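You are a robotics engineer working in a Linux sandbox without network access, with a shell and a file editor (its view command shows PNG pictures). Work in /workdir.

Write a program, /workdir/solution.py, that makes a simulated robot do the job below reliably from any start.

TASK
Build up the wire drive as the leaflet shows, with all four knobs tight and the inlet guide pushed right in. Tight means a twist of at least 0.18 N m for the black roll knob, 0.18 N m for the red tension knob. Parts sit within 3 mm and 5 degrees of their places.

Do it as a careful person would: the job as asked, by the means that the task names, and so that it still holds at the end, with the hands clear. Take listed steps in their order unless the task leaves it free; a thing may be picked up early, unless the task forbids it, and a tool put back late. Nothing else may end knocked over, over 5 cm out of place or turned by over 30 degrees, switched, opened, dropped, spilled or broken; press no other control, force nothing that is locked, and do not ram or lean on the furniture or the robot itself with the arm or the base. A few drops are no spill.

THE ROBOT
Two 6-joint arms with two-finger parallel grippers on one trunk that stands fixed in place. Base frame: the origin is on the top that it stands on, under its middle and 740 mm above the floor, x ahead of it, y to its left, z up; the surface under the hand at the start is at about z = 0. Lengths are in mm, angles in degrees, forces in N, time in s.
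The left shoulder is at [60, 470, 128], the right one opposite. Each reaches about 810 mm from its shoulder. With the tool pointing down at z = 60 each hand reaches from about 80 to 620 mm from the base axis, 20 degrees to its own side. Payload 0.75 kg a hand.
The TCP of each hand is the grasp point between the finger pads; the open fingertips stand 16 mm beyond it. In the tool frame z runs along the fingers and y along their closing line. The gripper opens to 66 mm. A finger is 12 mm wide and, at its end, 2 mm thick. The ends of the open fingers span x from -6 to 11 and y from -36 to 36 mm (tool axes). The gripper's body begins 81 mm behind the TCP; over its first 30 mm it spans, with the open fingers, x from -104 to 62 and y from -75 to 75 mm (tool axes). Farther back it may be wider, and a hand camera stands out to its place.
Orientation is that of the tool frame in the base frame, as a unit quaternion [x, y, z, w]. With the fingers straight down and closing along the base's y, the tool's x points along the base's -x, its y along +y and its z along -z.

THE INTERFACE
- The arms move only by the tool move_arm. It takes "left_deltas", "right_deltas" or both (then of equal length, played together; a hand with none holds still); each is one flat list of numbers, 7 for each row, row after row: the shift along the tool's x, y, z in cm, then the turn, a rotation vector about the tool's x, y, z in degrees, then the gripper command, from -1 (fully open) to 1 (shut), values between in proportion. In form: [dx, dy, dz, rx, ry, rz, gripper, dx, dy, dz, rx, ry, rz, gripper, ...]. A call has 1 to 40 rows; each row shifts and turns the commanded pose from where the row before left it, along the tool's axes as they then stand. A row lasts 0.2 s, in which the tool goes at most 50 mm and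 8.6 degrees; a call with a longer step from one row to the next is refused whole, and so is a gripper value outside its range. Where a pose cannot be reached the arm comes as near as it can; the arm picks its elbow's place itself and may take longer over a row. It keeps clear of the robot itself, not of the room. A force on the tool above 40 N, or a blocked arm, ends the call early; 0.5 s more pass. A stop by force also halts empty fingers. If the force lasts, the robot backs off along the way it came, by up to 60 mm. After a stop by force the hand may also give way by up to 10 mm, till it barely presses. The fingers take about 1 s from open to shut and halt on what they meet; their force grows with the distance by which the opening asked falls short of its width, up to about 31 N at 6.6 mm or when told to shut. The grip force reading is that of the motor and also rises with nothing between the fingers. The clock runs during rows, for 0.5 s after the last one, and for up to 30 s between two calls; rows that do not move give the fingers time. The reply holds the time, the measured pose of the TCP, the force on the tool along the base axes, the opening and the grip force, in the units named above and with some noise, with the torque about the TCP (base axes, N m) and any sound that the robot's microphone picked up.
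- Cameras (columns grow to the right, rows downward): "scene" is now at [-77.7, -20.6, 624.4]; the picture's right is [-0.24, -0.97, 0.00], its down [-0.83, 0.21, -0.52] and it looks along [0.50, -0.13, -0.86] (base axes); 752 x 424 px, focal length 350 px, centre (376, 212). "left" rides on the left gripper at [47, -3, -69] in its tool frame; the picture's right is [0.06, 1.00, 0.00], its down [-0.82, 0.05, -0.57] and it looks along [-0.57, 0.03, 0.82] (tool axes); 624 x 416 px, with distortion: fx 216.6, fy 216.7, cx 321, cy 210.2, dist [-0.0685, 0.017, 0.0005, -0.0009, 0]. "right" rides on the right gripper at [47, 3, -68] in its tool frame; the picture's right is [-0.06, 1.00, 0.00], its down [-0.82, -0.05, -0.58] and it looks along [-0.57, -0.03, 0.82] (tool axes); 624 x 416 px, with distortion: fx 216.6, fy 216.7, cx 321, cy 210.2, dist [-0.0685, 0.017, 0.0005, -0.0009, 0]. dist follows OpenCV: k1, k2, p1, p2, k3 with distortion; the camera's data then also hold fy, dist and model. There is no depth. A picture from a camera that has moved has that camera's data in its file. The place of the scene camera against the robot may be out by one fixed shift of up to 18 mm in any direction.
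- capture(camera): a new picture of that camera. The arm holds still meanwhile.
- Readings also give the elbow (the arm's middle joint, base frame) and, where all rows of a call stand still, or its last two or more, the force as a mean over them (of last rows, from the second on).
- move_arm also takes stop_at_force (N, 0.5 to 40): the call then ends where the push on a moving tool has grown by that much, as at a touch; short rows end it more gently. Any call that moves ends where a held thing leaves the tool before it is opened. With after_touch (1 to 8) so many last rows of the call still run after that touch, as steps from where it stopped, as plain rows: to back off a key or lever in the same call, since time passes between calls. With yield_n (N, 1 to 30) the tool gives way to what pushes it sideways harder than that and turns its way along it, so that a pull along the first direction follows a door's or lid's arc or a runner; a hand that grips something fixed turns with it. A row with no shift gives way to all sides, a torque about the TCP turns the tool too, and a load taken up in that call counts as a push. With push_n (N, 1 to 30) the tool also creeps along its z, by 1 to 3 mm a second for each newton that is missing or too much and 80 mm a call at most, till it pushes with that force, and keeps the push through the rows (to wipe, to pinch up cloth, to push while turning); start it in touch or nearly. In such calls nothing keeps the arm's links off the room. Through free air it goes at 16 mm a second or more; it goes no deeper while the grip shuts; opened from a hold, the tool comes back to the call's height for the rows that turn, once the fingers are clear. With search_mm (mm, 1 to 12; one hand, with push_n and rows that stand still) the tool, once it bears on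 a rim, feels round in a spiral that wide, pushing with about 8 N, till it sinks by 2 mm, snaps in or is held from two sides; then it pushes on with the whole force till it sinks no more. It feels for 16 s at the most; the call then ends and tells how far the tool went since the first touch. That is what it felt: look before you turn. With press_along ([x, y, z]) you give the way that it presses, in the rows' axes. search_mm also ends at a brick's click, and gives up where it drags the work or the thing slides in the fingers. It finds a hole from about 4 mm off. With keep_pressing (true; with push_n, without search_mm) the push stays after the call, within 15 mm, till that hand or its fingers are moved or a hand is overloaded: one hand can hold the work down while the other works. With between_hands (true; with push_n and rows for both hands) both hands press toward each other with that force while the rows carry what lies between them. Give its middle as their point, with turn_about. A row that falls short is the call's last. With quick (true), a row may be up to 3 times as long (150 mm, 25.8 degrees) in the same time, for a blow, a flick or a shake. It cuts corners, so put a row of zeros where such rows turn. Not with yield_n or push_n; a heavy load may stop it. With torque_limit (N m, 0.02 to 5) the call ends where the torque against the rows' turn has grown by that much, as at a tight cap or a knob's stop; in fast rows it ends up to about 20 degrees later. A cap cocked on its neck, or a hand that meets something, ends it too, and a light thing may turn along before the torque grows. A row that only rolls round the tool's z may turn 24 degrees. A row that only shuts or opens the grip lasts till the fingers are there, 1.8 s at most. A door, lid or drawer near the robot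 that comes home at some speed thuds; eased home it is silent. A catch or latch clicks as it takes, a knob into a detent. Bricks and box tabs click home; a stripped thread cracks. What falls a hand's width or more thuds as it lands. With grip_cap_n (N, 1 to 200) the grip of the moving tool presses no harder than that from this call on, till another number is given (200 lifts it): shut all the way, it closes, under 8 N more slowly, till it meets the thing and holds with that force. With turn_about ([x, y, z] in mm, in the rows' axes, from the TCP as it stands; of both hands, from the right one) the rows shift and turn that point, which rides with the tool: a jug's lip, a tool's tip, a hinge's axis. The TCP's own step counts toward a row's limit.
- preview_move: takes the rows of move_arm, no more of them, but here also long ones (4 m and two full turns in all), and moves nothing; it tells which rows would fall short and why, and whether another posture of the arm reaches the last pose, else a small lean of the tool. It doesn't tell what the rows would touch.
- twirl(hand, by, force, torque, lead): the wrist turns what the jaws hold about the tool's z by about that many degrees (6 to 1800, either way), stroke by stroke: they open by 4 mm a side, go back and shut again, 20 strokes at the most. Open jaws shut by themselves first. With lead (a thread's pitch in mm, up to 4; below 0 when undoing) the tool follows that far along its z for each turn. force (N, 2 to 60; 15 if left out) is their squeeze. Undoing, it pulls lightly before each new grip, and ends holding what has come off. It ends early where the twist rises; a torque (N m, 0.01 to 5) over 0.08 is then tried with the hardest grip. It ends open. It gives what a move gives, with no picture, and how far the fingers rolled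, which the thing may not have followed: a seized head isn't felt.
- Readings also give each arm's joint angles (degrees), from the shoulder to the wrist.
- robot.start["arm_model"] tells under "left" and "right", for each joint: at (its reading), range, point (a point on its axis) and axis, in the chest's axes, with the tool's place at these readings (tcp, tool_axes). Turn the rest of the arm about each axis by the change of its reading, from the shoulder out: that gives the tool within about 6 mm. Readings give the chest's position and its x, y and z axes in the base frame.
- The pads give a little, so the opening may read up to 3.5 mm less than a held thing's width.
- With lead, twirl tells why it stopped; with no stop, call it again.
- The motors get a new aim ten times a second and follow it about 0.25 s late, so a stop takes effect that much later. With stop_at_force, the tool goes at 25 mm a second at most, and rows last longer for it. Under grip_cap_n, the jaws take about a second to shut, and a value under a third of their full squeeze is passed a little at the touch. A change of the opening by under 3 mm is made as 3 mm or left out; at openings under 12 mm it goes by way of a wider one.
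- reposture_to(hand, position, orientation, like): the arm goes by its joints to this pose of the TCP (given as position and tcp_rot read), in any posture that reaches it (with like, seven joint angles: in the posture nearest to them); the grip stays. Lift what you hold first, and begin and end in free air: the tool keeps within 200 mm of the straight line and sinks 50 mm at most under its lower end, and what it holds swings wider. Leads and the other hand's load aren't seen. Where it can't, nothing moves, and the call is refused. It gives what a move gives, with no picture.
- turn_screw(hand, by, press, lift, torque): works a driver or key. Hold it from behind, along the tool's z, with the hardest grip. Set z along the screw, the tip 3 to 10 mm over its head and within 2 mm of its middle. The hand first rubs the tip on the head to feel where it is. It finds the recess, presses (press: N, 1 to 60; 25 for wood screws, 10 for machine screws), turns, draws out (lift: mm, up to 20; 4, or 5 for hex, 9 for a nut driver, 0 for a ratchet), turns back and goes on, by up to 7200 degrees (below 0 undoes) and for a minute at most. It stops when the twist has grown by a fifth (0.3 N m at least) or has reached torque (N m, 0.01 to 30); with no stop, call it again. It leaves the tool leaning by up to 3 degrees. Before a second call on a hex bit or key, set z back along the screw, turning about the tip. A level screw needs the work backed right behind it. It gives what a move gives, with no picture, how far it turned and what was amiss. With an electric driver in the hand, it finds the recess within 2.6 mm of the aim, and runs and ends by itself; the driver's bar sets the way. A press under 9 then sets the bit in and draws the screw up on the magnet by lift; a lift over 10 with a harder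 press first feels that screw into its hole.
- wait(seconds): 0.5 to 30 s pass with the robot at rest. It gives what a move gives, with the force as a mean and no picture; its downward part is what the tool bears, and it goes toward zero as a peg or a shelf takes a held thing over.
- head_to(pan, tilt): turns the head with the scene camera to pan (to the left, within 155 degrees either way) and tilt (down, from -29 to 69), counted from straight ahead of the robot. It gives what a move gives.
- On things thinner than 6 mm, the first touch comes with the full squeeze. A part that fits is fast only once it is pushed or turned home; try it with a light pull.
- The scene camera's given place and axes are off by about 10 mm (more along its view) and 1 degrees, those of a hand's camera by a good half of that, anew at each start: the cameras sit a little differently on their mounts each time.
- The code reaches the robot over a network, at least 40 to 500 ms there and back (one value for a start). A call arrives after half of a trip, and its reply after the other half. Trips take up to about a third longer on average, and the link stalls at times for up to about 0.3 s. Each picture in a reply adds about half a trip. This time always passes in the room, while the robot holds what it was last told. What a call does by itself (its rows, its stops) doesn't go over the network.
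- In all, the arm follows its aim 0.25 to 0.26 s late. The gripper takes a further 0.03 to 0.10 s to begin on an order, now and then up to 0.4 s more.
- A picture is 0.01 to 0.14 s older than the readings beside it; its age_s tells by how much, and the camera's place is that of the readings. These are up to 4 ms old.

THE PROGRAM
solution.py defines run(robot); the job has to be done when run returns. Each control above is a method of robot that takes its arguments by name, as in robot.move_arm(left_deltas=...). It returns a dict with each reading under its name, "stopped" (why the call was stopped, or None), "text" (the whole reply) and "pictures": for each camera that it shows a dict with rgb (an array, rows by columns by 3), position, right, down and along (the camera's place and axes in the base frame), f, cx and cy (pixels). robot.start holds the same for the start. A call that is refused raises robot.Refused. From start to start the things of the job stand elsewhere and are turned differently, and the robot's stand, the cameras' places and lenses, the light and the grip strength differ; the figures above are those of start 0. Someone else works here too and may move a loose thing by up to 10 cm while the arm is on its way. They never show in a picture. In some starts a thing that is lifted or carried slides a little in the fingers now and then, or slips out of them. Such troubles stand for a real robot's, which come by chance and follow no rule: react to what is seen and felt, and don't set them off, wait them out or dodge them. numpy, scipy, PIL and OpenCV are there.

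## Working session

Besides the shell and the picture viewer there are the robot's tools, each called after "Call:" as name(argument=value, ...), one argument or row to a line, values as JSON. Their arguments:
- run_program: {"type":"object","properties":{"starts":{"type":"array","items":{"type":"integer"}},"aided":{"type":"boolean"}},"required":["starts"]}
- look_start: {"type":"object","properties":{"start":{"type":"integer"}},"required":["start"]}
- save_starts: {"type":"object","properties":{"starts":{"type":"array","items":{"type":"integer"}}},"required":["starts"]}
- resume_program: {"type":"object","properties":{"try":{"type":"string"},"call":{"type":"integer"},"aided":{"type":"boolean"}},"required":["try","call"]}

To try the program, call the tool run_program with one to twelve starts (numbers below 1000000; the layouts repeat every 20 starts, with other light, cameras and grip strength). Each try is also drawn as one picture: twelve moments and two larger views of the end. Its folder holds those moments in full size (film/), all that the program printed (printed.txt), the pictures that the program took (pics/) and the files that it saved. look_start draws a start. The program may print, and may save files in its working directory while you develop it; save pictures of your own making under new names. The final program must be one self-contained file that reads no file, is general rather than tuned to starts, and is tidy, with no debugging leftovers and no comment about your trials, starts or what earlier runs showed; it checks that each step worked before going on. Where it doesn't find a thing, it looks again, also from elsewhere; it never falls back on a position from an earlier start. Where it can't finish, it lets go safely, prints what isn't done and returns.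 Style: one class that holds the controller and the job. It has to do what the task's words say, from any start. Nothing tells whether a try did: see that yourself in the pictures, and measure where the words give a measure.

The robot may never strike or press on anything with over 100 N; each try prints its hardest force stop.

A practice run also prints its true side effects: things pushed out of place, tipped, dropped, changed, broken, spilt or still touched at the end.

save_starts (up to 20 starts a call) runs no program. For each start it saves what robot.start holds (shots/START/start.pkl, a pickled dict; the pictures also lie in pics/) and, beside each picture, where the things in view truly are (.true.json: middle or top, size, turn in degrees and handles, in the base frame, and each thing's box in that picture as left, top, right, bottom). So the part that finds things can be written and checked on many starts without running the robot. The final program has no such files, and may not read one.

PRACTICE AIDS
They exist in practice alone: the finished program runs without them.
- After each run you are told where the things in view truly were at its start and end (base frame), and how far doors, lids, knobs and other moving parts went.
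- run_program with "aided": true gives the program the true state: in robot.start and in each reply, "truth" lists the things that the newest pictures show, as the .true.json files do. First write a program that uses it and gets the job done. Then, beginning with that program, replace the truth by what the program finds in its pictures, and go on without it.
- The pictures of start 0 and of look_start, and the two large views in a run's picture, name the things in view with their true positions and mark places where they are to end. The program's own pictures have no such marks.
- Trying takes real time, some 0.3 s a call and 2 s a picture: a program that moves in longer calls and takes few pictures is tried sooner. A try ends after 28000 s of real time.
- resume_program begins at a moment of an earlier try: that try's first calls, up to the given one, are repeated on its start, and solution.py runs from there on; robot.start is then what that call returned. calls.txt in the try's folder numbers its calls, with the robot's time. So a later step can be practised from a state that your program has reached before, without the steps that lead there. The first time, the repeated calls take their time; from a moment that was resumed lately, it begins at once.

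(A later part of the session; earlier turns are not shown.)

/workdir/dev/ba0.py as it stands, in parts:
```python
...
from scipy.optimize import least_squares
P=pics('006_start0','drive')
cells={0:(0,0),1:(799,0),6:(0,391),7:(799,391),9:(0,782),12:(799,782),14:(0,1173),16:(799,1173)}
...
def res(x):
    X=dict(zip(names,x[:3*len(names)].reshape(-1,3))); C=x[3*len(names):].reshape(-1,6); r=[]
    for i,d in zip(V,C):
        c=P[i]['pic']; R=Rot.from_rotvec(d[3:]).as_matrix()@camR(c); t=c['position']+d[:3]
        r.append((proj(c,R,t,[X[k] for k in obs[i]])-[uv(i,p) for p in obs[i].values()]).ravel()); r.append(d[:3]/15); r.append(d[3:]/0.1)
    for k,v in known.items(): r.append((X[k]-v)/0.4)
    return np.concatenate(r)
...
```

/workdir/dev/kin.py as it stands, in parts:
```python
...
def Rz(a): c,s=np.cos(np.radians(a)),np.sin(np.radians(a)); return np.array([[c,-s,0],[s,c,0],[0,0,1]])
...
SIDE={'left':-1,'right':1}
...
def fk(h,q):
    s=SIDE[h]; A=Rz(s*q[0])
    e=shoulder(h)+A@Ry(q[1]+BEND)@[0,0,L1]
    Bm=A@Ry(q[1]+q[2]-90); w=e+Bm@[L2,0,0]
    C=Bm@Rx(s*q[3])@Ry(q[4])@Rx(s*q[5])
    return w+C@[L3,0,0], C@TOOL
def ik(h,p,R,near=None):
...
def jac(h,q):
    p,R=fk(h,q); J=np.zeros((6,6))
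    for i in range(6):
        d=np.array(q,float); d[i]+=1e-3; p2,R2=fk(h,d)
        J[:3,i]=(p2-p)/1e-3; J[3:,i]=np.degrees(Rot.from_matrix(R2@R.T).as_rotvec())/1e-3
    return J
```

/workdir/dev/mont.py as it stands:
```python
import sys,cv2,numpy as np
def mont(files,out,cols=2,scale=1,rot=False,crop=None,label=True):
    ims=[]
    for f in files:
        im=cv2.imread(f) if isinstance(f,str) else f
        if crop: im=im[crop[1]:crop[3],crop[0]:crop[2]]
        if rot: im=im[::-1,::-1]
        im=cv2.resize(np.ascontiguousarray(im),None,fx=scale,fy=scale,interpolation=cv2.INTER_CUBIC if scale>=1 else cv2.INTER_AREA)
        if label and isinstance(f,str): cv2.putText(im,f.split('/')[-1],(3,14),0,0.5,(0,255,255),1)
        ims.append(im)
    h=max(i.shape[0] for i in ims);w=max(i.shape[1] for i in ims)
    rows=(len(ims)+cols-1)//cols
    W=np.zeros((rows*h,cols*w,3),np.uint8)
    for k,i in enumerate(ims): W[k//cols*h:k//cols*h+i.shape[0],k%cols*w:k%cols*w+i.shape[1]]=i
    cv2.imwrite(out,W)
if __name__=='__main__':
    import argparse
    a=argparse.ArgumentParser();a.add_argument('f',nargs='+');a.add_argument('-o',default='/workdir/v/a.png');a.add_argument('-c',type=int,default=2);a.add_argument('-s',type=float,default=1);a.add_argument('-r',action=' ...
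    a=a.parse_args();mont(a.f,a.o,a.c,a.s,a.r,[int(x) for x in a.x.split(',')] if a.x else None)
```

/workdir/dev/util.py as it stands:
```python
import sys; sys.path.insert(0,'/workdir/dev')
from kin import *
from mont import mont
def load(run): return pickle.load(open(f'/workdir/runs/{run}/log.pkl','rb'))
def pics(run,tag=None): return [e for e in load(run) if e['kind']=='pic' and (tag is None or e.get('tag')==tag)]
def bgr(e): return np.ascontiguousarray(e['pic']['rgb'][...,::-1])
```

```bash
cd /workdir; cat > dev/edge0.py <<'EOF'
"""offline edge fitter, first version"""
from util import *
def T(R=np.eye(3),t=(0,0,0)):
    M=np.eye(4); M[:3,:3]=R; M[:3,3]=t; return M
def inv(M): return T(M[:3,:3].T,-M[:3,:3].T@M[:3,3])
def app(M,X): return X@M[:3,:3].T+M[:3,3]
def expT(d): return T(Rot.from_rotvec(d[3:]).as_matrix(),d[:3])
def logT(M): return np.r_[M[:3,3],Rot.from_matrix(M[:3,:3]).as_rotvec()]
def camT(c):
    R=np.array([c['right'],c['down'],c['along']]).T; u,s,v=np.linalg.svd(R); return T(u@v,c['position'])
def proj(c,Y):
    x,y=Y[:,0]/Y[:,2],Y[:,1]/Y[:,2]; k1,k2,p1,p2,k3=c.get('dist',np.zeros(5)); r=x*x+y*y; d=1+k1*r+k2*r*r
    return np.c_[c['f']*(x*d+2*p1*x*y+p2*(r+2*x*x))+c['cx'],c.get('fy',c['f'])*(y*d+p1*(r+2*y*y)+2*p2*x*y)+c['cy']]
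def unit(v): return v/np.linalg.norm(v,axis=-1,keepdims=True)
class Box:
    def __init__(s,lo,hi,bev=0,kind='any',crease=True,n=None): s.lo,s.hi,s.bev,s.kind,s.crease=np.array(lo,float),np.array(hi,float),bev,kind,crease; s.n=n
    def edges(s,eye,ref=None):
        P,D,K=[],[],[]; ref=ref or s
        for a in range(3):
            b,c=(a+1)%3,(a+2)%3
            for sb in (-1,1):
                for sc in (-1,1):
                    eb=(s.hi if sb>0 else s.lo)[b]-sb*s.bev; ec=(s.hi if sc>0 else s.lo)[c]-sc*s.bev
                    rb=(ref.hi if sb>0 else ref.lo)[b]-sb*ref.bev; rc=(ref.hi if sc>0 else ref.lo)[c]-sc*ref.bev
                    vb,vc=(eye[b]-rb)*sb,(eye[c]-rc)*sc
                    if vb<0 and vc<0: continue
                    if vb>0 and vc>0:
                        if not s.crease: continue
                        nb=nc=0.707; k=1
                    else: nb,nc=np.abs([vc,vb])/np.hypot(vb,vc); k=0
                    n=max(1,int((ref.hi[a]-ref.lo[a]-2*ref.bev-3)/3))
                    p=np.zeros((n,3)); p[:,a]=s.lo[a]+s.bev+1.5+(s.hi[a]-s.lo[a]-2*s.bev-3)*(np.arange(n)+.5)/n
                    p[:,b]=eb+sb*nb*s.bev; p[:,c]=ec+sc*nc*s.bev
                    d=np.zeros((n,3)); d[:,a]=1; P.append(p); D.append(d); K.append(np.full(n,k))
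        return np.vstack(P),np.vstack(D),np.concatenate(K)
    def hides(s,eye,X):
        m=0.3+0.3*s.bev; d=X-eye; d=np.where(np.abs(d)<1e-9,1e-9,d); a,b=(s.lo+m-eye)/d,(s.hi-m-eye)/d
        t0,t1=np.minimum(a,b).max(1),np.maximum(a,b).min(1)
        return (t0<t1)&(t0<1)&(t1>0)
class Rod:
    def __init__(s,c,r,z0,z1,axis=2,use='sbt'):
        s.c,s.r,s.z0,s.z1,s.use=np.array(c,float),r,z0,z1,use; s.ax=[(axis+1)%3,(axis+2)%3,axis]; s.back=np.argsort(s.ax)
    def edges(s,eye,ref=None):
        ref=ref or s; e=eye[s.ax]; P,D,K=[np.zeros((0,3))],[np.zeros((0,3))],[np.zeros(0)]
        v=e[:2]-s.c; d=np.linalg.norm(v); a0=np.arctan2(v[1],v[0])
        if 's' in s.use and np.linalg.norm(e[:2]-ref.c)>ref.r*1.2:
            n=max(1,int((ref.z1-ref.z0)/2)); z=s.z0+(s.z1-s.z0)*(np.arange(n)+.5)/n
            for sg in (-1,1):
                a=a0+sg*np.arccos(s.r/d); P.append(np.c_[np.tile(s.c+s.r*np.array([np.cos(a),np.sin(a)]),(n,1)),z]); D.append(np.tile([0,0,1.],(n,1))); K.append(np.zeros(n))
        n=max(10,int(ref.r*3)); a=np.arange(n)*2*np.pi/n
        for k,z in (('b',s.z0),('t',s.z1)):
            if k in s.use: P.append(np.c_[s.c[0]+s.r*np.cos(a),s.c[1]+s.r*np.sin(a),np.full(n,z)]); D.append(np.c_[-np.sin(a),np.cos(a),0*a]); K.append(np.ones(n))
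        return np.vstack(P)[:,s.back],np.vstack(D)[:,s.back],np.concatenate(K)
    def hides(s,eye,X):
        e=eye[s.ax]-[*s.c,0]; d=(X-eye)[:,s.ax]; m=0.25
        A=(d[:,:2]**2).sum(1)+1e-9; Bq=d[:,:2]@e[:2]; disc=Bq*Bq-A*(e[:2]@e[:2]-(s.r-m)**2); q=np.sqrt(np.maximum(disc,0))
        dz=np.where(np.abs(d[:,2])<1e-9,1e-9,d[:,2]); a,b=(s.z0+m-e[2])/dz,(s.z1-m-e[2])/dz
        t0,t1=np.maximum((-Bq-q)/A,np.minimum(a,b)),np.minimum((-Bq+q)/A,np.maximum(a,b))
        return (disc>0)&(t0<t1)&(t0<1)&(t1>0)&(s.z1-s.z0>2*m)
def samples(model,eye,ref=None):
    E=[m.edges(eye,r) for m,r in zip(model,ref or model)]
    return np.vstack([e[0] for e in E]),np.vstack([e[1] for e in E]),np.concatenate([e[2] for e in E]),np.concatenate([np.full(len(e[0]),i) for i,e in enumerate(E)])
def visible(model,c,M,X,mask=None):
    eye=inv(M)[:3,3]; Y=app(M,X); ok=(Y[:,2]>20)&(np.abs(Y[:,0])<1.8*Y[:,2])&(np.abs(Y[:,1])<1.3*Y[:,2])
    uv=proj(c,Y); H,W=c['rgb'].shape[:2]; ok&=(uv[:,0]>4)&(uv[:,0]<W-5)&(uv[:,1]>4)&(uv[:,1]<H-5)
    for m in model: ok&=~m.hides(eye,X)
    if mask is not None:
        i=np.clip(np.round(np.nan_to_num(uv)).astype(int),0,[W-1,H-1]); ok&=~mask[i[:,1],i[:,0]]
    return ok
def search(img,uv,nrm,rng,near=None,thr=4):
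    st=0.5; o=np.arange(-rng-1.5,rng+1.6,st); tan=np.c_[-nrm[:,1],nrm[:,0]]; prof=0
    for k in (-1,0,1):
        p=(uv[:,None]+tan[:,None]*k+nrm[:,None]*o[None,:,None]).astype(np.float32)
        prof=prof+cv2.remap(img,p[...,0],p[...,1],cv2.INTER_CUBIC,borderMode=cv2.BORDER_REPLICATE).reshape(len(uv),len(o),-1)/3
    g=np.linalg.norm(prof[:,3:]-prof[:,:-3],axis=2)/1.5; og=(o[3:]+o[:-3])/2
    pk=(g[:,1:-1]>g[:,:-2])&(g[:,1:-1]>=g[:,2:])&(g[:,1:-1]>thr)
    sc=np.where(pk,g[:,1:-1]**0.7*np.exp(-0.5*(og[1:-1]/(near or rng*0.6))**2),0); i=sc.argmax(1)+1; r=np.arange(len(uv))
    a,b,c=g[r,i-1],g[r,i],g[r,i+1]; off=og[i]+st*0.5*(a-c)/np.minimum(a-2*b+c,-1e-6)
    return np.where(sc.max(1)>0,off,0),np.where(sc.max(1)>0,b,0)
def feat(c):
    im=cv2.GaussianBlur(c['rgb'].astype(np.float32),(0,0),0.6)
    return np.dstack([im.mean(2),1.5*(im[...,0]-im[...,2]),1.5*(im[...,1]-(im[...,0]+im[...,2])/2)])
def fmask(c):
    g=c['rgb'].max(2); d=(g<75).astype(np.uint8); d=cv2.morphologyEx(d,cv2.MORPH_OPEN,np.ones((3,3))); m=np.zeros_like(d)
    cv2.fillPoly(m,[np.array([(0,205),(150,205),(248,168),(252,190),(175,415),(0,415)]),np.array([(623,205),(490,205),(388,160),(385,185),(470,415),(623,415)])],1)
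    return cv2.dilate(m,np.ones((9,9)))>0
def measure(model,c,M,img,mask,rng,only=None):
    X,D,K,I=samples(model,inv(M)[:3,3]); ok=visible(model,c,M,X,mask)
    if only is not None: ok&=np.isin(I,only)&(K==0)
    idx=np.nonzero(ok)[0]; X,D=X[ok],D[ok]
    uv=proj(c,app(M,X)); t=unit(proj(c,app(M,X+0.1*D))-uv); n=np.c_[-t[:,1],t[:,0]]
    off,g=search(img,uv,n,rng); good=g>0
    return dict(idx=idx[good],X=X[good],n=n[good],uv=(uv+n*off[:,None])[good],g=g[good],K=K[ok][good],I=I[ok][good],allv=uv)
def fit(model,c,M,mask=None,stages=((25,[0]),(12,[0]),(6,None),(3,None),(2,None),(2,None))):
    img=feat(c); chroma=np.ascontiguousarray(img[...,1]); M0=M.copy()
    for rng,only in stages:
        m=measure(model,c,M,chroma if only else img,mask,rng,only)
        for it in range(6):
            r=((proj(c,app(M,m['X']))-m['uv'])*m['n']).sum(1); J=np.zeros((len(r),6))
            for k in range(6):
                d=np.zeros(6); d[k]=1e-4; J[:,k]=(((proj(c,app(M@expT(d),m['X']))-m['uv'])*m['n']).sum(1)-r)/1e-4
            s=max(0.4,rng*0.4/(it+1)); w=np.minimum(m['g']/12,1)/(1+(r/s)**2)**2*np.where(m['K']==0,1,0.5)
            Pr=np.diag([1/15**2]*3+[1/0.08**2]*3)*s*s*4; e=logT(inv(M0)@M)
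            M=M@expT(-np.linalg.solve(J.T@(J*w[:,None])+Pr,J.T@(w*r)+Pr@e))
    m['r']=r; m['w']=w
    return M,m
def draw(model,c,M,m=None,sc=3,crop=(60,0,580,260),mask=None):
    im=cv2.resize(np.ascontiguousarray(c['rgb'][...,::-1]),None,fx=sc,fy=sc,interpolation=cv2.INTER_CUBIC)
    X,D,K,I=samples(model,inv(M)[:3,3]); ok=visible(model,c,M,X,mask)
    for p in proj(c,app(M,X[ok])): cv2.circle(im,tuple(np.round(((p+.5)*sc-.5)*16).astype(int)),14,(255,0,255),-1,cv2.LINE_AA,4)
    if m is not None:
        for p,r in zip(m['uv'],m['r']):
            if abs(r)<0.6: cv2.circle(im,tuple(np.round(((p+.5)*sc-.5)*16).astype(int)),14,(0,255,0),-1,cv2.LINE_AA,4)
    return np.ascontiguousarray(im[crop[1]*sc:crop[3]*sc,crop[0]*sc:crop[2]*sc][::-1,::-1])
PAR=dict(x0=-66,x1=67,y=99,zb=41,zt=49,bev=2,bx=13,by0=77,by1=99,bz=79,bb=1.2,px=-35,pz=62,pr=5.5,pz2=62.5,sx=-20.5,sy=40.5,wr=8,wz=51,sr=5,sz=73,tr=4,tz=83,dy=9,dr=2.5,dz=59.5,ox=44,iy=17,ir=3.5,iz=72.5,oy=63,orr=4,oz=80,hz=69,hr=4,br=3.5,b0=-69,b1=-125)
def drive(p):
    g=type('o',(),p)
    m=[Box([g.x0,-g.y,g.zb],[g.x1,g.y,g.zt],g.bev,crease=False),Box([-g.bx,g.by0,g.zt-3],[g.bx,g.by1,g.bz],g.bb),Box([-g.bx,-g.by1,g.zt-3],[g.bx,-g.by0,g.bz],g.bb),
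       Rod([g.px,0],20,g.zt,g.pz,use=''),Rod([g.px,0],g.pr,g.pz,g.pz2,use='t'),Rod([g.hz,0],g.br,g.b1,g.b0,axis=1,use='s'),Rod([g.hz,0],g.hr,g.by0,g.by1,axis=1,use='tb')]
    for s in (-1,1):
        m+=[Rod([g.sx,s*g.sy],g.wr,g.zt,g.wz,use='t'),Rod([g.sx,s*g.sy],g.sr,g.wz,g.sz,use='sb'),Rod([g.sx,s*g.sy],g.tr,g.sz,g.tz,use='s'),Rod([0,s*g.dy],g.dr,g.zt,g.dz,use='sb'),Rod([g.ox,s*g.iy],g.ir,g.zt,g.iz,use='sb'),Rod([g.ox,s*g.oy],g.orr,g.zt,g.oz,use='sb')]
    return m
if __name__=='__main__':
    P=pics('006_start0','drive'); W=T(Rz(0.7),[294.5,-101.3,0]); model=drive(PAR); out=[]; Ms=[]
    for i,e in enumerate(P):
        c=e['pic']; C=camT(c); C=T(Rot.from_rotvec(np.radians([-1,1.8,0])).as_matrix()@C[:3,:3],C[:3,3]+[9,-3,4]); mk=fmask(c)
        M,m=fit(model,c,inv(C)@W,mk); Ms.append(M); Ct=W@inv(M); C=camT(c)
        print(i,len(m['r']),(np.abs(m['r'])<0.6).mean().round(2),Ct[:3,3]-C[:3,3],np.degrees(Rot.from_matrix(Ct[:3,:3]@C[:3,:3].T).as_rotvec()))
        out.append(draw(model,c,M,m,mask=mk))
    pickle.dump(Ms,open('/tmp/Ms.pkl','wb'))
    mont([out[1],out[6],out[12]],'/workdir/v/a.png',cols=1)
EOF
cd dev; python3 edge0.py
```

```text
0 542 0.53 [11.92  1.98 -0.1 ] [-1.85  2.17  0.47]
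1 526 0.6 [7.13 0.85 2.77] [-1.94  1.37  0.27]
2 495 0.61 [ 1.96 -0.38  0.39] [-1.72 -0.21 -0.09]
3 493 0.64 [ 2.63 -2.2   0.24] [-1.18 -0.3  -0.22]
4 490 0.65 [ 2.56 -2.01  0.24] [-1.22 -0.31 -0.25]
5 470 0.53 [ 2.29 -1.07  2.29] [-1.64  0.28  0.05]
6 458 0.62 [ 1.32 -7.55 -1.29] [-0.27 -0.05  0.11]
7 508 0.56 [ 4.68 -4.55  1.  ] [-0.4   2.12  0.53]
8 452 0.57 [ 2.01 -3.23  0.01] [-0.17  1.03  0.61]
9 476 0.56 [ 7.28 -4.81 -3.27] [-0.27  2.94  0.28]
10 426 0.48 [ 4.95 -5.32 -0.86] [-0.44  1.37  0.31]
11 451 0.57 [ 6.26 -6.08  0.98] [-0.17  1.18 -0.74]
12 472 0.62 [ 5.74 -5.69  2.95] [-0.97  0.5  -0.42]
13 418 0.56 [ 2.24 -4.95  0.04] [-0.46  0.73  0.38]
14 464 0.53 [ 3.65 -2.15  3.58] [-1.21 -0.02  0.51]
15 409 0.56 [ 4.18 -3.79  1.94] [-0.92  0.18  0.01]
16 404 0.62 [ 2.78 -5.04  2.12] [-0.61 -0.03  0.02]
17 469 0.58 [10.37  1.36  0.99] [-1.85  2.11  0.28]
18 507 0.56 [11.8   4.86 -3.77] [-2.79  2.61  0.77]
19 478 0.61 [2.63 0.27 0.7 ] [-1.63 -0.06  0.54]
20 422 0.55 [1.52 1.22 3.04] [-1.82 -0.24  0.13]
```

View /workdir/v/a.png

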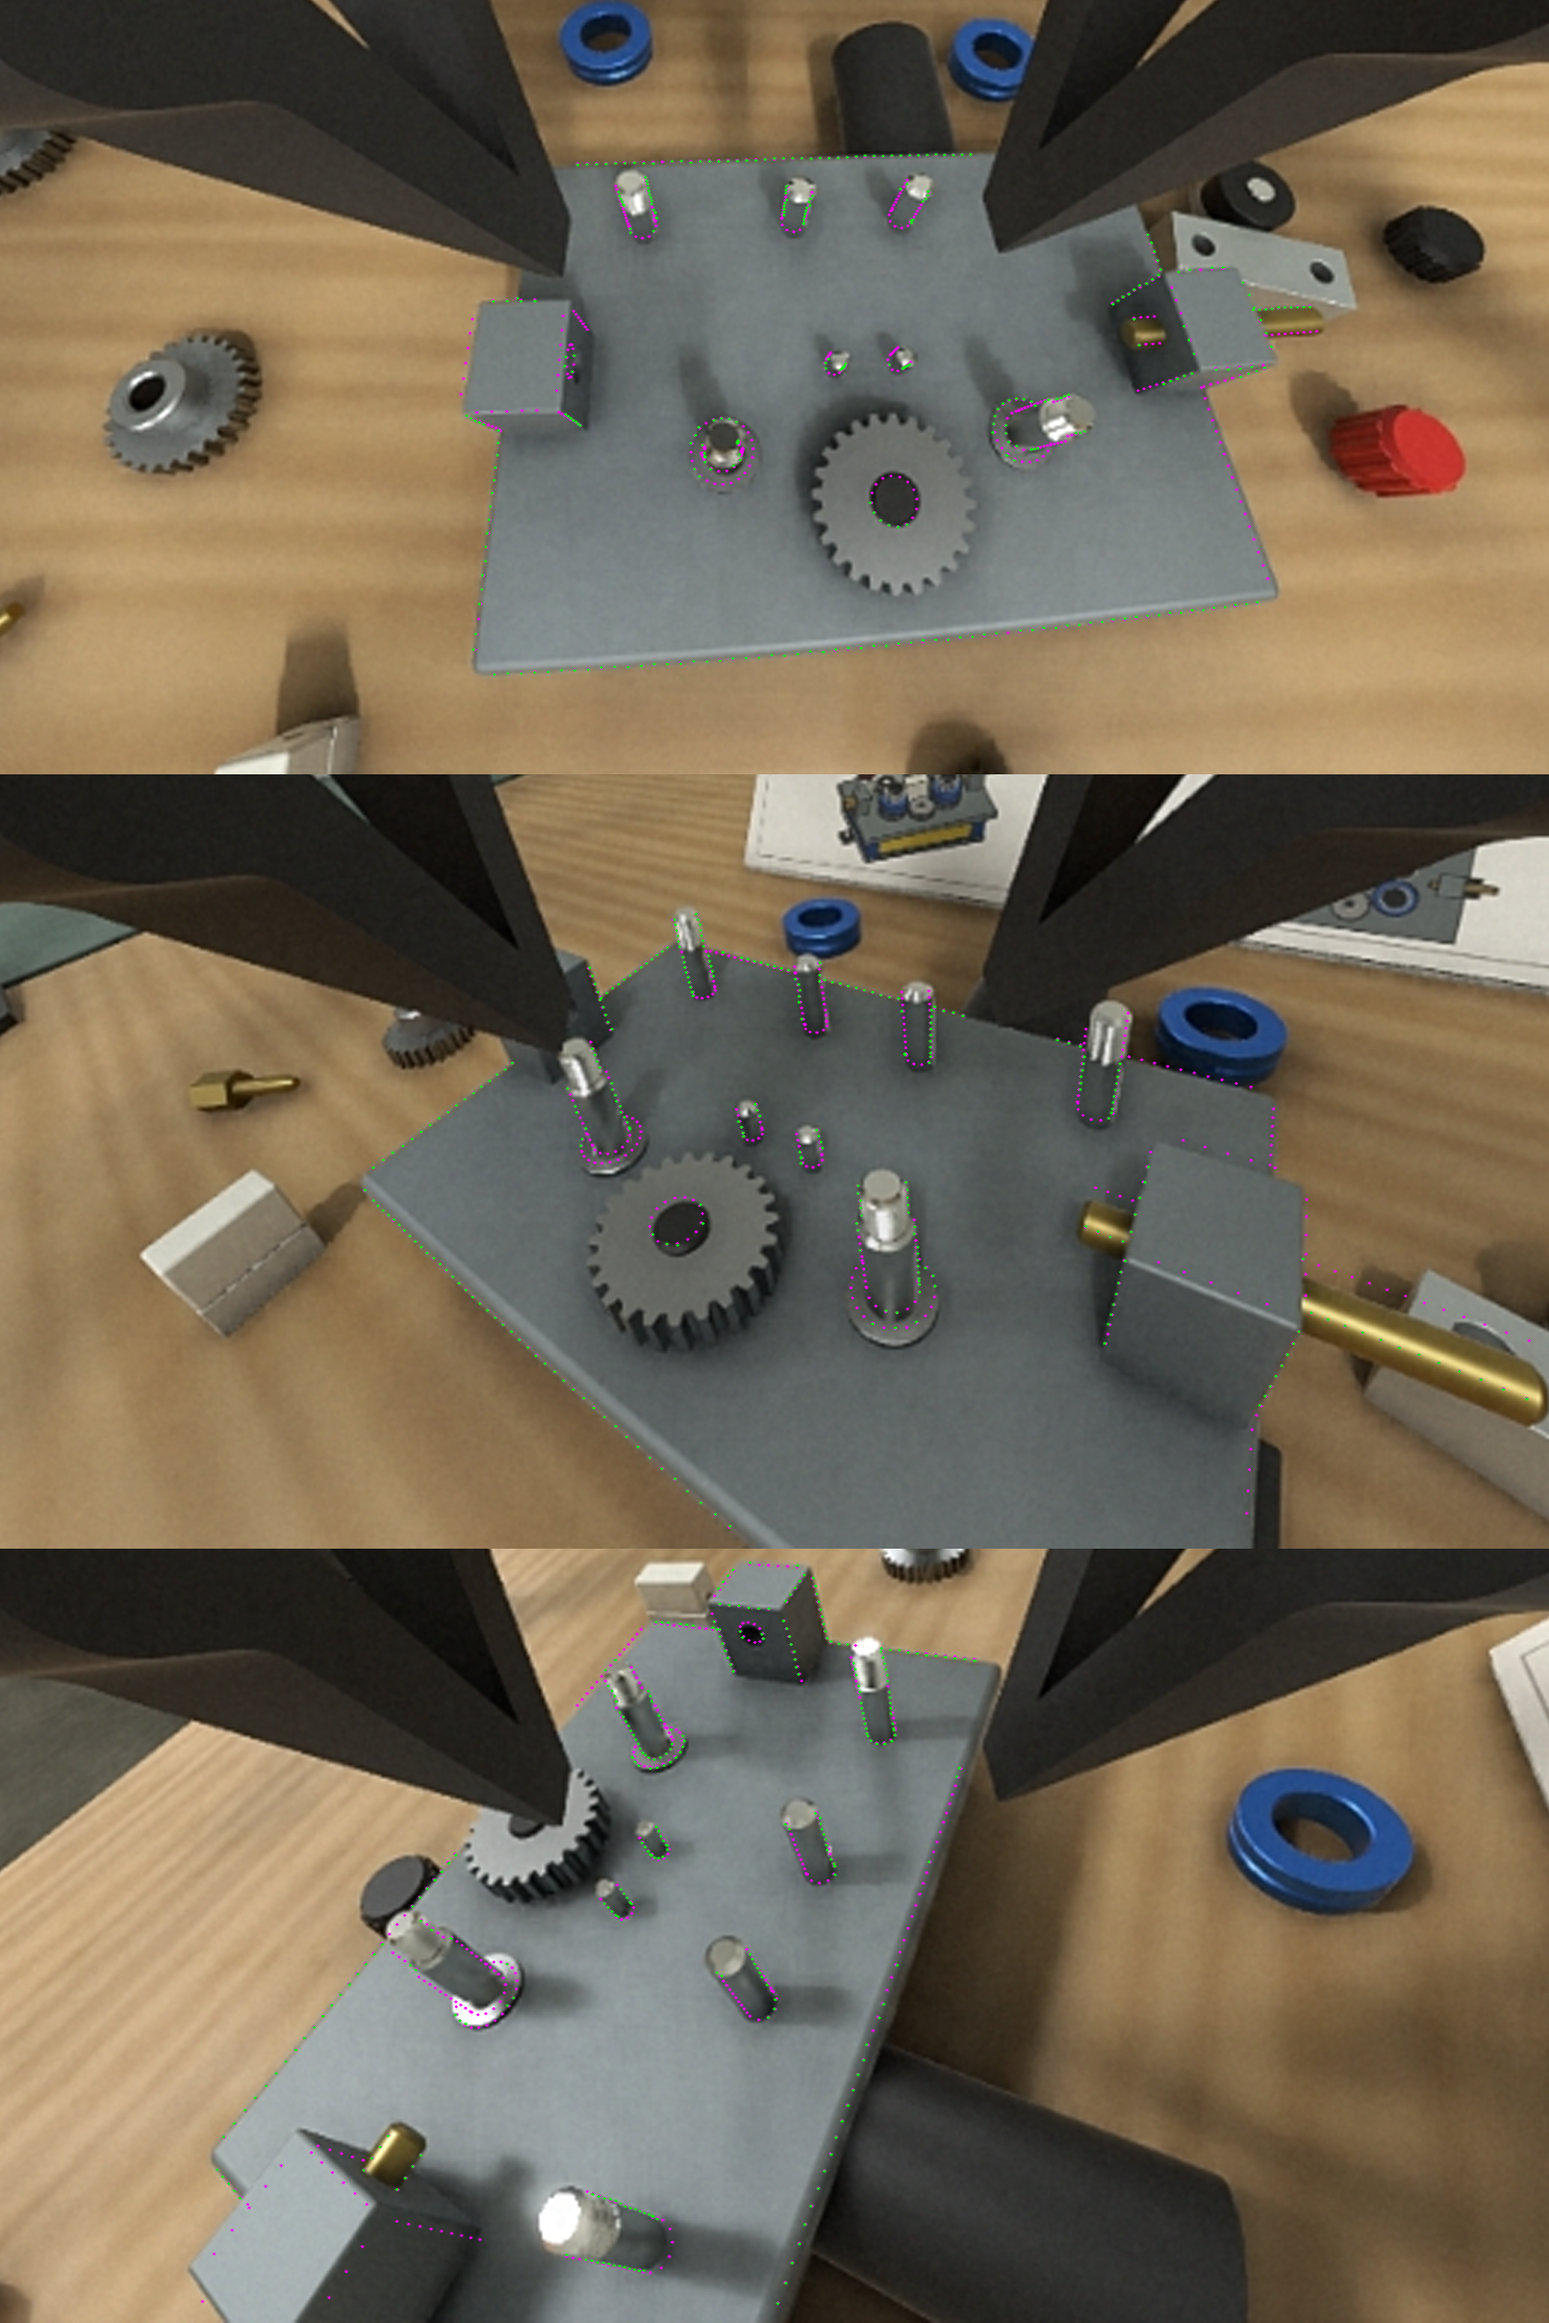

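```bash
cd /workdir/dev; cat > ba1.py <<'EOF'
from edge0 import *
def joint(build,par,free,views,Ms,schedule,prior=3.0):
    imgs=[feat(c) for c,mk in views]; par=dict(par); p0=dict(par)
    for rng in schedule:
        ref=build(par); ms=[measure(ref,c,M,img,mk,rng) for (c,mk),M,img in zip(views,Ms,imgs)]
        eyes=[inv(M)[:3,3] for M in Ms]
        dX=[]
        X0=[samples(ref,e)[0][m['idx']] for e,m in zip(eyes,ms)]
        for k in free:
            q=dict(par); q[k]+=0.01; md=build(q); dX.append([(samples(md,e,ref)[0][m['idx']]-x)/0.01 for e,m,x in zip(eyes,ms,X0)])
        dp=np.zeros(len(free))
        for it in range(4):
            n=len(free); N=n+6*len(Ms); H=np.zeros((N,N)); g=np.zeros(N); R=[]
            for v,((c,mk),m) in enumerate(zip(views,ms)):
                M=Ms[v]; X=X0[v]+sum(dp[k]*dX[k][v] for k in range(n))
                f=lambda M,X:((proj(c,app(M,X))-m['uv'])*m['n']).sum(1)
                r=f(M,X); J=np.zeros((len(r),n+6)); m['r']=r; R.append(r)
                for k in range(n): J[:,k]=(f(M,X+0.01*dX[k][v])-r)/0.01
                for k in range(6):
                    d=np.zeros(6); d[k]=1e-4; J[:,n+k]=(f(M@expT(d),X)-r)/1e-4
                s=max(0.5,rng*0.45); w=np.minimum(m['g']/12,1)/(1+(r/s)**2)*np.where(m['K']==0,1,0.5)
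                ix=np.r_[np.arange(n),n+6*v+np.arange(6)]; H[np.ix_(ix,ix)]+=J.T@(J*w[:,None]); g[ix]+=J.T@(w*r)
            H[np.arange(n),np.arange(n)]+=1/prior**2; g[:n]+=(dp+[par[k]-p0[k] for k in free])/prior**2
            H[np.arange(n,N),np.arange(n,N)]+=np.tile([1e-2]*3+[1e2]*3,len(Ms))
            d=-np.linalg.solve(H,g); dp+=d[:n]
            for v in range(len(Ms)): Ms[v]=Ms[v]@expT(d[n+6*v:n+6*v+6])
        for k,x in zip(free,dp): par[k]+=x
        R=np.concatenate(R); print(rng,'inl',(np.abs(R)<0.6).mean().round(3),'med',np.median(np.abs(R)).round(3))
    print({k:round(float(v),2) for k,v in par.items()})
    return par,Ms,ms
if __name__=='__main__':
    P=pics('006_start0','drive'); Ms=pickle.load(open('/tmp/Ms.pkl','rb'))
    views=[(e['pic'],fmask(e['pic'])) for e in P]
    par=dict(PAR,y=100,by1=100,bz=78,hz=66.5,wz=50,zb=39,pz2=62)
    free=[k for k in par if k not in('zt','y','b0','b1','sz','tz','dz','iz','oz','pz')]
    par,Ms,ms=joint(drive,par,free,views,Ms,[8,8,6,6,5,4,4,3,3,2,2,2,2])
    pickle.dump((par,Ms),open('/tmp/ba1.pkl','wb'))
    mont([draw(drive(par),views[i][0],Ms[i],ms[i],mask=views[i][1]) for i in (6,12)],'/workdir/v/a.png',cols=1)
EOF
time python3 ba1.py
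```

```text
8 inl 0.574 med 0.464
8 inl 0.628 med 0.4
6 inl 0.718 med 0.31
6 inl 0.697 med 0.324
5 inl 0.742 med 0.285
4 inl 0.783 med 0.247
4 inl 0.793 med 0.239
3 inl 0.822 med 0.21
3 inl 0.83 med 0.204
2 inl 0.85 med 0.186
2 inl 0.852 med 0.186
2 inl 0.856 med 0.184
2 inl 0.854 med 0.184
{'x0': -64.82, 'x1': 70.03, 'y': 100.0, 'zb': 39.1, 'zt': 49.0, 'bev': 2.71, 'bx': 12.83, 'by0': 76.21, 'by1': 98.0, 'bz': 79.88, 'bb': 0.28, 'px': -35.0, 'pz': 62.0, 'pr': 5.5, 'pz2': 62.0, 'sx': -20.54, 'sy': 40.04, 'wr': 8.77, 'wz': 51.05, 'sr': 4.85, 'sz': 73.0, 'tr': 4.03, 'tz': 83.0, 'dy': 9.08, 'dr': 2.32, 'dz': 59.5, 'ox': 44.06, 'iy': 17.03, 'ir': 3.81, 'iz': 72.5, 'oy': 63.01, 'orr': 3.88, 'oz': 80.0, 'hz': 68.06, 'hr': 4.1, 'br': 3.84, 'b0': -69.0, 'b1': -125.0}
real	0m11.634s
user	0m11.755s
sys	0m0.084s
```

View /workdir/v/a.png

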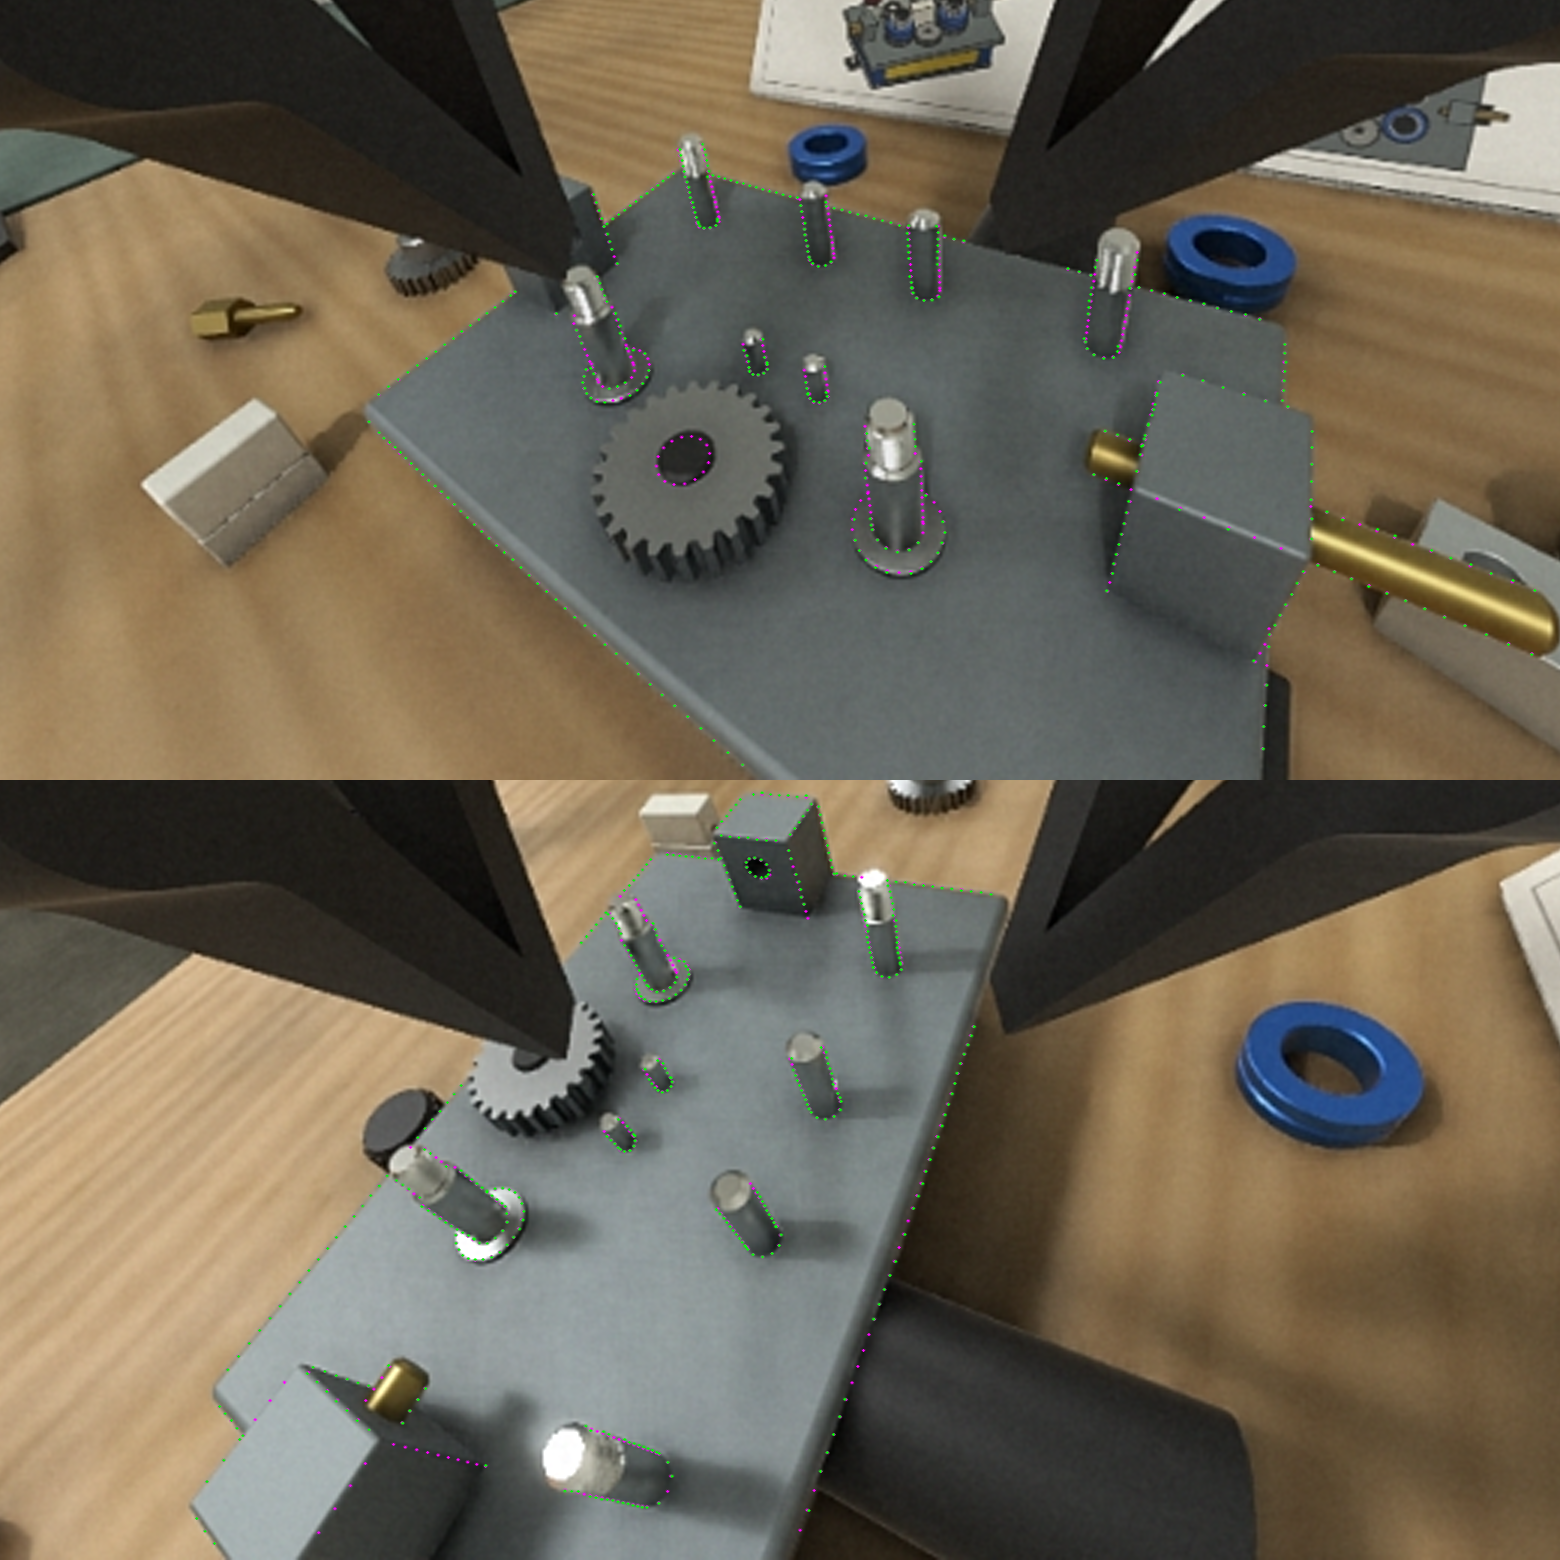

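```bash
cd /workdir/dev; cat > cal0.py <<'EOF'
from edge0 import *
from scipy.optimize import least_squares
# nominal mounts
for h in SIDE:
    Xs=[]
    for s in range(20):
        d=pickle.load(open(f'../shots/{s}/start.pkl','rb')); a=d['arm_model'][h]
        Tt=T(np.array(a['tool_axes']).T,d[h+'_position']); Xs.append(logT(inv(Tt)@camT(d['pictures'][h])))
    Xs=np.array(Xs); print(h,Xs.mean(0).round(4).tolist(),Xs.std(0).round(4).tolist())
    if h=='right': X0=expT(Xs.mean(0))
P=pics('006_start0','drive'); par,Ms=pickle.load(open('/tmp/ba1.pkl','rb'))
Q=np.array([ik('right',(camT(e['pic'])@inv(X0))[:3,3],(camT(e['pic'])@inv(X0))[:3,:3]) for e in P])
for q,e in zip(Q,P): print(q-np.delete(e['r']['right_joint angles'],2),end=' ')
print()
def tq(q):
    J=jac('right',q); p,R=fk('right',q)
    # lever of gravity about each joint for a mass near the gripper
    c=p-R[:,2]*120; return np.array([(J[:3,i]+np.cross(np.radians(J[3:,i]),c-p))[2] for i in range(6)])*-57.3/100
TQ=np.array([tq(q) for q in Q])
def res(x,use):
    W=T(Rz(x[2]),[294.5+x[0],-101.3+x[1],x[21]]); X=X0@expT(np.r_[x[3:6],np.radians(x[6:9])]); r=[]
    for q,t,M in zip(Q,TQ,Ms):
        qq=q+x[9:15]*use[0]+x[15:21]*t*use[1]; p,R=fk('right',qq); Ct=T(R,p); Cm=W@inv(M)@inv(X)
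        r.append(np.r_[Cm[:3,3]-p,np.degrees(Rot.from_matrix(Cm[:3,:3]@R.T).as_rotvec())*3])
    return np.r_[np.ravel(r),x[3:6]/10,x[6:9]/2,x[9:15]/5,x[15:21]/3,x[21]/3]
for use in ((0,0),(1,0),(1,1)):
    s=least_squares(res,np.zeros(22),args=(use,)); r=s.fun[:6*len(Q)].reshape(-1,6)/[1,1,1,3,3,3]; print(use,r.std(0)); print(' W',s.x[:3],s.x[21],'X',s.x[3:9],'dq',s.x[9:15],'k',s.x[15:21])
x=s.x; W=T(Rz(x[2]),[294.5+x[0],-101.3+x[1],x[21]]); X=X0@expT(np.r_[x[3:6],np.radians(x[6:9])])
for i,(q,M) in enumerate(zip(Q,Ms)):
    C=W@inv(M)@inv(X); print(i,q.round(0),'dq',ik('right',C[:3,3],C[:3,:3])-q,'tq',TQ[i].round(1),'res',r[i].round(1))
EOF
python3 cal0.py
```

```text
left [47.1275, -2.7468, -67.7641, -0.49, -0.4616, 1.4592] [0.2739, 0.2405, 0.1311, 0.0011, 0.0009, 0.0007]
right [46.9535, 2.5868, -68.1685, -0.469, -0.4979, 1.5741] [0.5541, 0.4456, 0.2138, 0.0012, 0.0009, 0.0008]
[-0.07 -0.03 -0.1  -0.1   0.   -0.1 ] [-0.04 -0.13  0.23 -0.02 -0.17 -0.04] [-0.06 -0.1   0.17 -0.03 -0.17 -0.01] [-0.08 -0.18  0.25 -0.12 -0.18  0.02] [-0.08 -0.2   0.29 -0.03 -0.2   0.02] [-0.1  -0.11  0.08 -0.01 -0.05 -0.05] [-0.11 -0.19  0.19  0.07 -0.2  -0.17] [-0.17 -0.07  0.2   0.21  0.09 -0.28] [-0.21  0.03  0.03  0.06  0.17 -0.21] [-0.17 -0.13  0.14  0.09 -0.01 -0.24] [-0.14 -0.13  0.15  0.08 -0.03 -0.15] [-0.1  -0.15  0.12  0.02 -0.1  -0.05] [-0.14 -0.16  0.09  0.06  0.03 -0.14] [-0.15 -0.03  0.08 -0.01  0.03 -0.08] [-0.1  -0.15  0.17  0.03  0.03 -0.12] [-0.11 -0.23  0.39  0.01 -0.14 -0.13] [-0.14 -0.13  0.21  0.06 -0.08 -0.14] [-0.09 -0.06  0.04 -0.01 -0.02 -0.03] [-0.1   0.03 -0.03  0.01  0.04 -0.05] [-0.09 -0.05 -0.06 -0.02  0.1  -0.09] [-0.03 -0.15  0.13 -0.05 -0.1  -0.14] 
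(0, 0) [1.22 0.47 0.61 0.4  0.34 0.25]
 W [-5.71  4.5  -1.07] -0.2176944128695866 X [ 4.76 -0.79 -3.58 -0.22 -1.45  0.97] dq [0. 0. 0. 0. 0. 0.] k [0. 0. 0. 0. 0. 0.]
(1, 0) [0.28 0.29 0.39 0.09 0.09 0.06]
 W [-6.14  0.19 -0.17] -0.5151213303169883 X [ 1.97 -0.   -5.22 -0.39 -0.33 -0.17] dq [-0.    0.09  0.23 -0.48  0.71  0.75] k [0. 0. 0. 0. 0. 0.]
(1, 1) [0.26 0.32 0.3  0.09 0.07 0.07]
 W [-6.03  0.23 -0.15] -1.0467728417785522 X [ 1.95 -0.15 -5.05 -0.4  -0.32 -0.16] dq [ 0.    0.11 -0.93 -0.49  0.67  0.73] k [-0.    0.    0.4   0.12 -0.1   0.  ]
0 [ 49.  39.  41.  19. 114.  54.] dq [ 0.12 -0.03  0.36 -0.63  0.52  0.8 ] tq [ 0.   5.1  2.7 -0.2 -0.2 -0. ] res [-0.7  0.4  0.4  0.  -0.2 -0. ]
1 [59. 24. 70.  3. 89. 58.] dq [ 0.13  0.3   0.02 -0.66  0.81  0.91] tq [-0.   4.7  3.  -0.  -0.   0. ] res [-0.2  0.7 -0.1 -0.2 -0.1 -0. ]
2 [ 68.  17.  83. -11.  77.  69.] dq [ 0.06  0.23  0.21 -0.57  0.75  0.85] tq [-0.   4.4  3.   0.2  0.   0. ] res [-0.1  0.1 -0.4 -0.1 -0.  -0.1]
3 [ 77.  14.  93. -27.  70.  85.] dq [-0.07  0.21  0.25 -0.39  0.71  0.66] tq [0.  4.2 2.9 0.3 0.  0. ] res [ 0.3 -0.4 -0.7 -0.1  0.1 -0. ]
4 [ 77.  14.  93. -27.  70.  85.] dq [-0.07  0.2   0.24 -0.38  0.73  0.65] tq [ 0.   4.2  2.9  0.3  0.  -0. ] res [ 0.3 -0.4 -0.6 -0.1  0.1 -0. ]
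5 [55. 17. 84.  5. 76. 25.] dq [ 0.04  0.07  0.35 -0.57  0.56  0.82] tq [-0.   4.4  3.  -0.1  0.  -0. ] res [-0.1  0.   0.1  0.  -0.1 -0. ]
6 [ 60.  -5. 118.  -4.  39.  26.] dq [ 0.05  0.15  0.23 -0.7   0.78  1.04] tq [0.  3.5 3.1 0.  0.4 0. ] res [ 0.2 -0.1  0.2 -0.1 -0.  -0.1]
7 [ 39.  -6. 126.  44.  41. -57.] dq [-0.02  0.07  0.29 -0.57  0.58  0.76] tq [ 0.   3.2  2.9 -0.3  0.1 -0. ] res [ 0.2 -0.2  0.1  0.  -0.1 -0.1]
8 [ 23.   3. 122.  58.  60. -95.] dq [-0.12  0.06  0.25 -0.44  0.66  0.58] tq [ 0.   3.4  2.6 -0.5 -0.2  0. ] res [ 0.  -0.6 -0.1  0.1 -0.  -0.1]
9 [ 33.   7. 106.  38.  64. -69.] dq [-0.05  0.08  0.2  -0.47  0.66  0.66] tq [ 0.   3.8  2.9 -0.4 -0.  -0. ] res [ 0.3 -0.   0.5  0.1 -0.1 -0. ]
10 [ 42.  15.  89.  22.  75. -51.] dq [ 0.09  0.11  0.18 -0.64  0.66  0.86] tq [ 0.   4.3  2.9 -0.3  0.  -0. ] res [-0.1  0.3  0.4 -0.1 -0.1  0. ]
11 [ 51.  31.  61.   8.  99. -39.] dq [ 0.09  0.25  0.03 -0.56  0.85  0.78] tq [ 0.   4.9  2.9 -0.1 -0.1  0. ] res [-0.4  0.4  0.  -0.1  0.   0.1]
12 [ 46.  30.  68.  16.  91. -74.] dq [ 0.06  0.17  0.16 -0.59  0.74  0.79] tq [-0.   4.9  2.9 -0.2 -0.1  0. ] res [-0.2  0.1 -0.  -0.1 -0.   0. ]
13 [ 30.  26.  82.  38.  85. -94.] dq [-0.02  0.19  0.02 -0.55  0.8   0.75] tq [ 0.   4.6  2.7 -0.5 -0.2  0. ] res [ 0.3 -0.   0.2  0.   0.   0. ]
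14 [  39.   40.   51.   25.  105. -106.] dq [ 0.06  0.41 -0.38 -0.6   1.06  0.82] tq [-0.   5.2  2.8 -0.3 -0.2 -0. ] res [ 0.2  0.5  0.4 -0.1  0.   0.1]
15 [  46.   47.   33.   15.  113. -130.] dq [ 0.04  0.36 -0.28 -0.63  0.99  0.75] tq [ 0.   5.4  2.8 -0.2 -0.2 -0. ] res [ 0.2  0.   0.1 -0.1 -0.   0.1]
16 [  57.   25.   69.   -4.   85. -123.] dq [ 0.06  0.15  0.26 -0.6   0.77  0.83] tq [ 0.   4.8  3.   0.1  0.  -0. ] res [-0.3 -0.2  0.  -0.1 -0.  -0. ]
17 [58. 31. 58.  4. 97. 87.] dq [ 0.01  0.02  0.4  -0.57  0.49  0.76] tq [ 0.   5.   2.9 -0.1 -0.1 -0. ] res [ 0.1 -0.1  0.1  0.1 -0.1 -0. ]
18 [ 52.  34.  55.  13.  98. 113.] dq [ 0.04 -0.04  0.52 -0.61  0.38  0.65] tq [ 0.   5.1  2.9 -0.2 -0.1 -0. ] res [-0.1  0.  -0.   0.1 -0.2  0.1]
19 [ 48.  27.  70.  18.  84. 137.] dq [-0.01  0.04  0.43 -0.56  0.44  0.67] tq [ 0.   4.9  3.  -0.2 -0.  -0. ] res [ 0.3 -0.1 -0.1  0.1 -0.1 -0. ]
20 [ 52.  54.  22.  10. 125.  13.] dq [-0.02 -0.28  1.01 -0.55  0.27  0.7 ] tq [-0.   5.4  2.6 -0.1 -0.3  0. ] res [-0.2 -0.5 -0.3 -0.   0.  -0.1]
```

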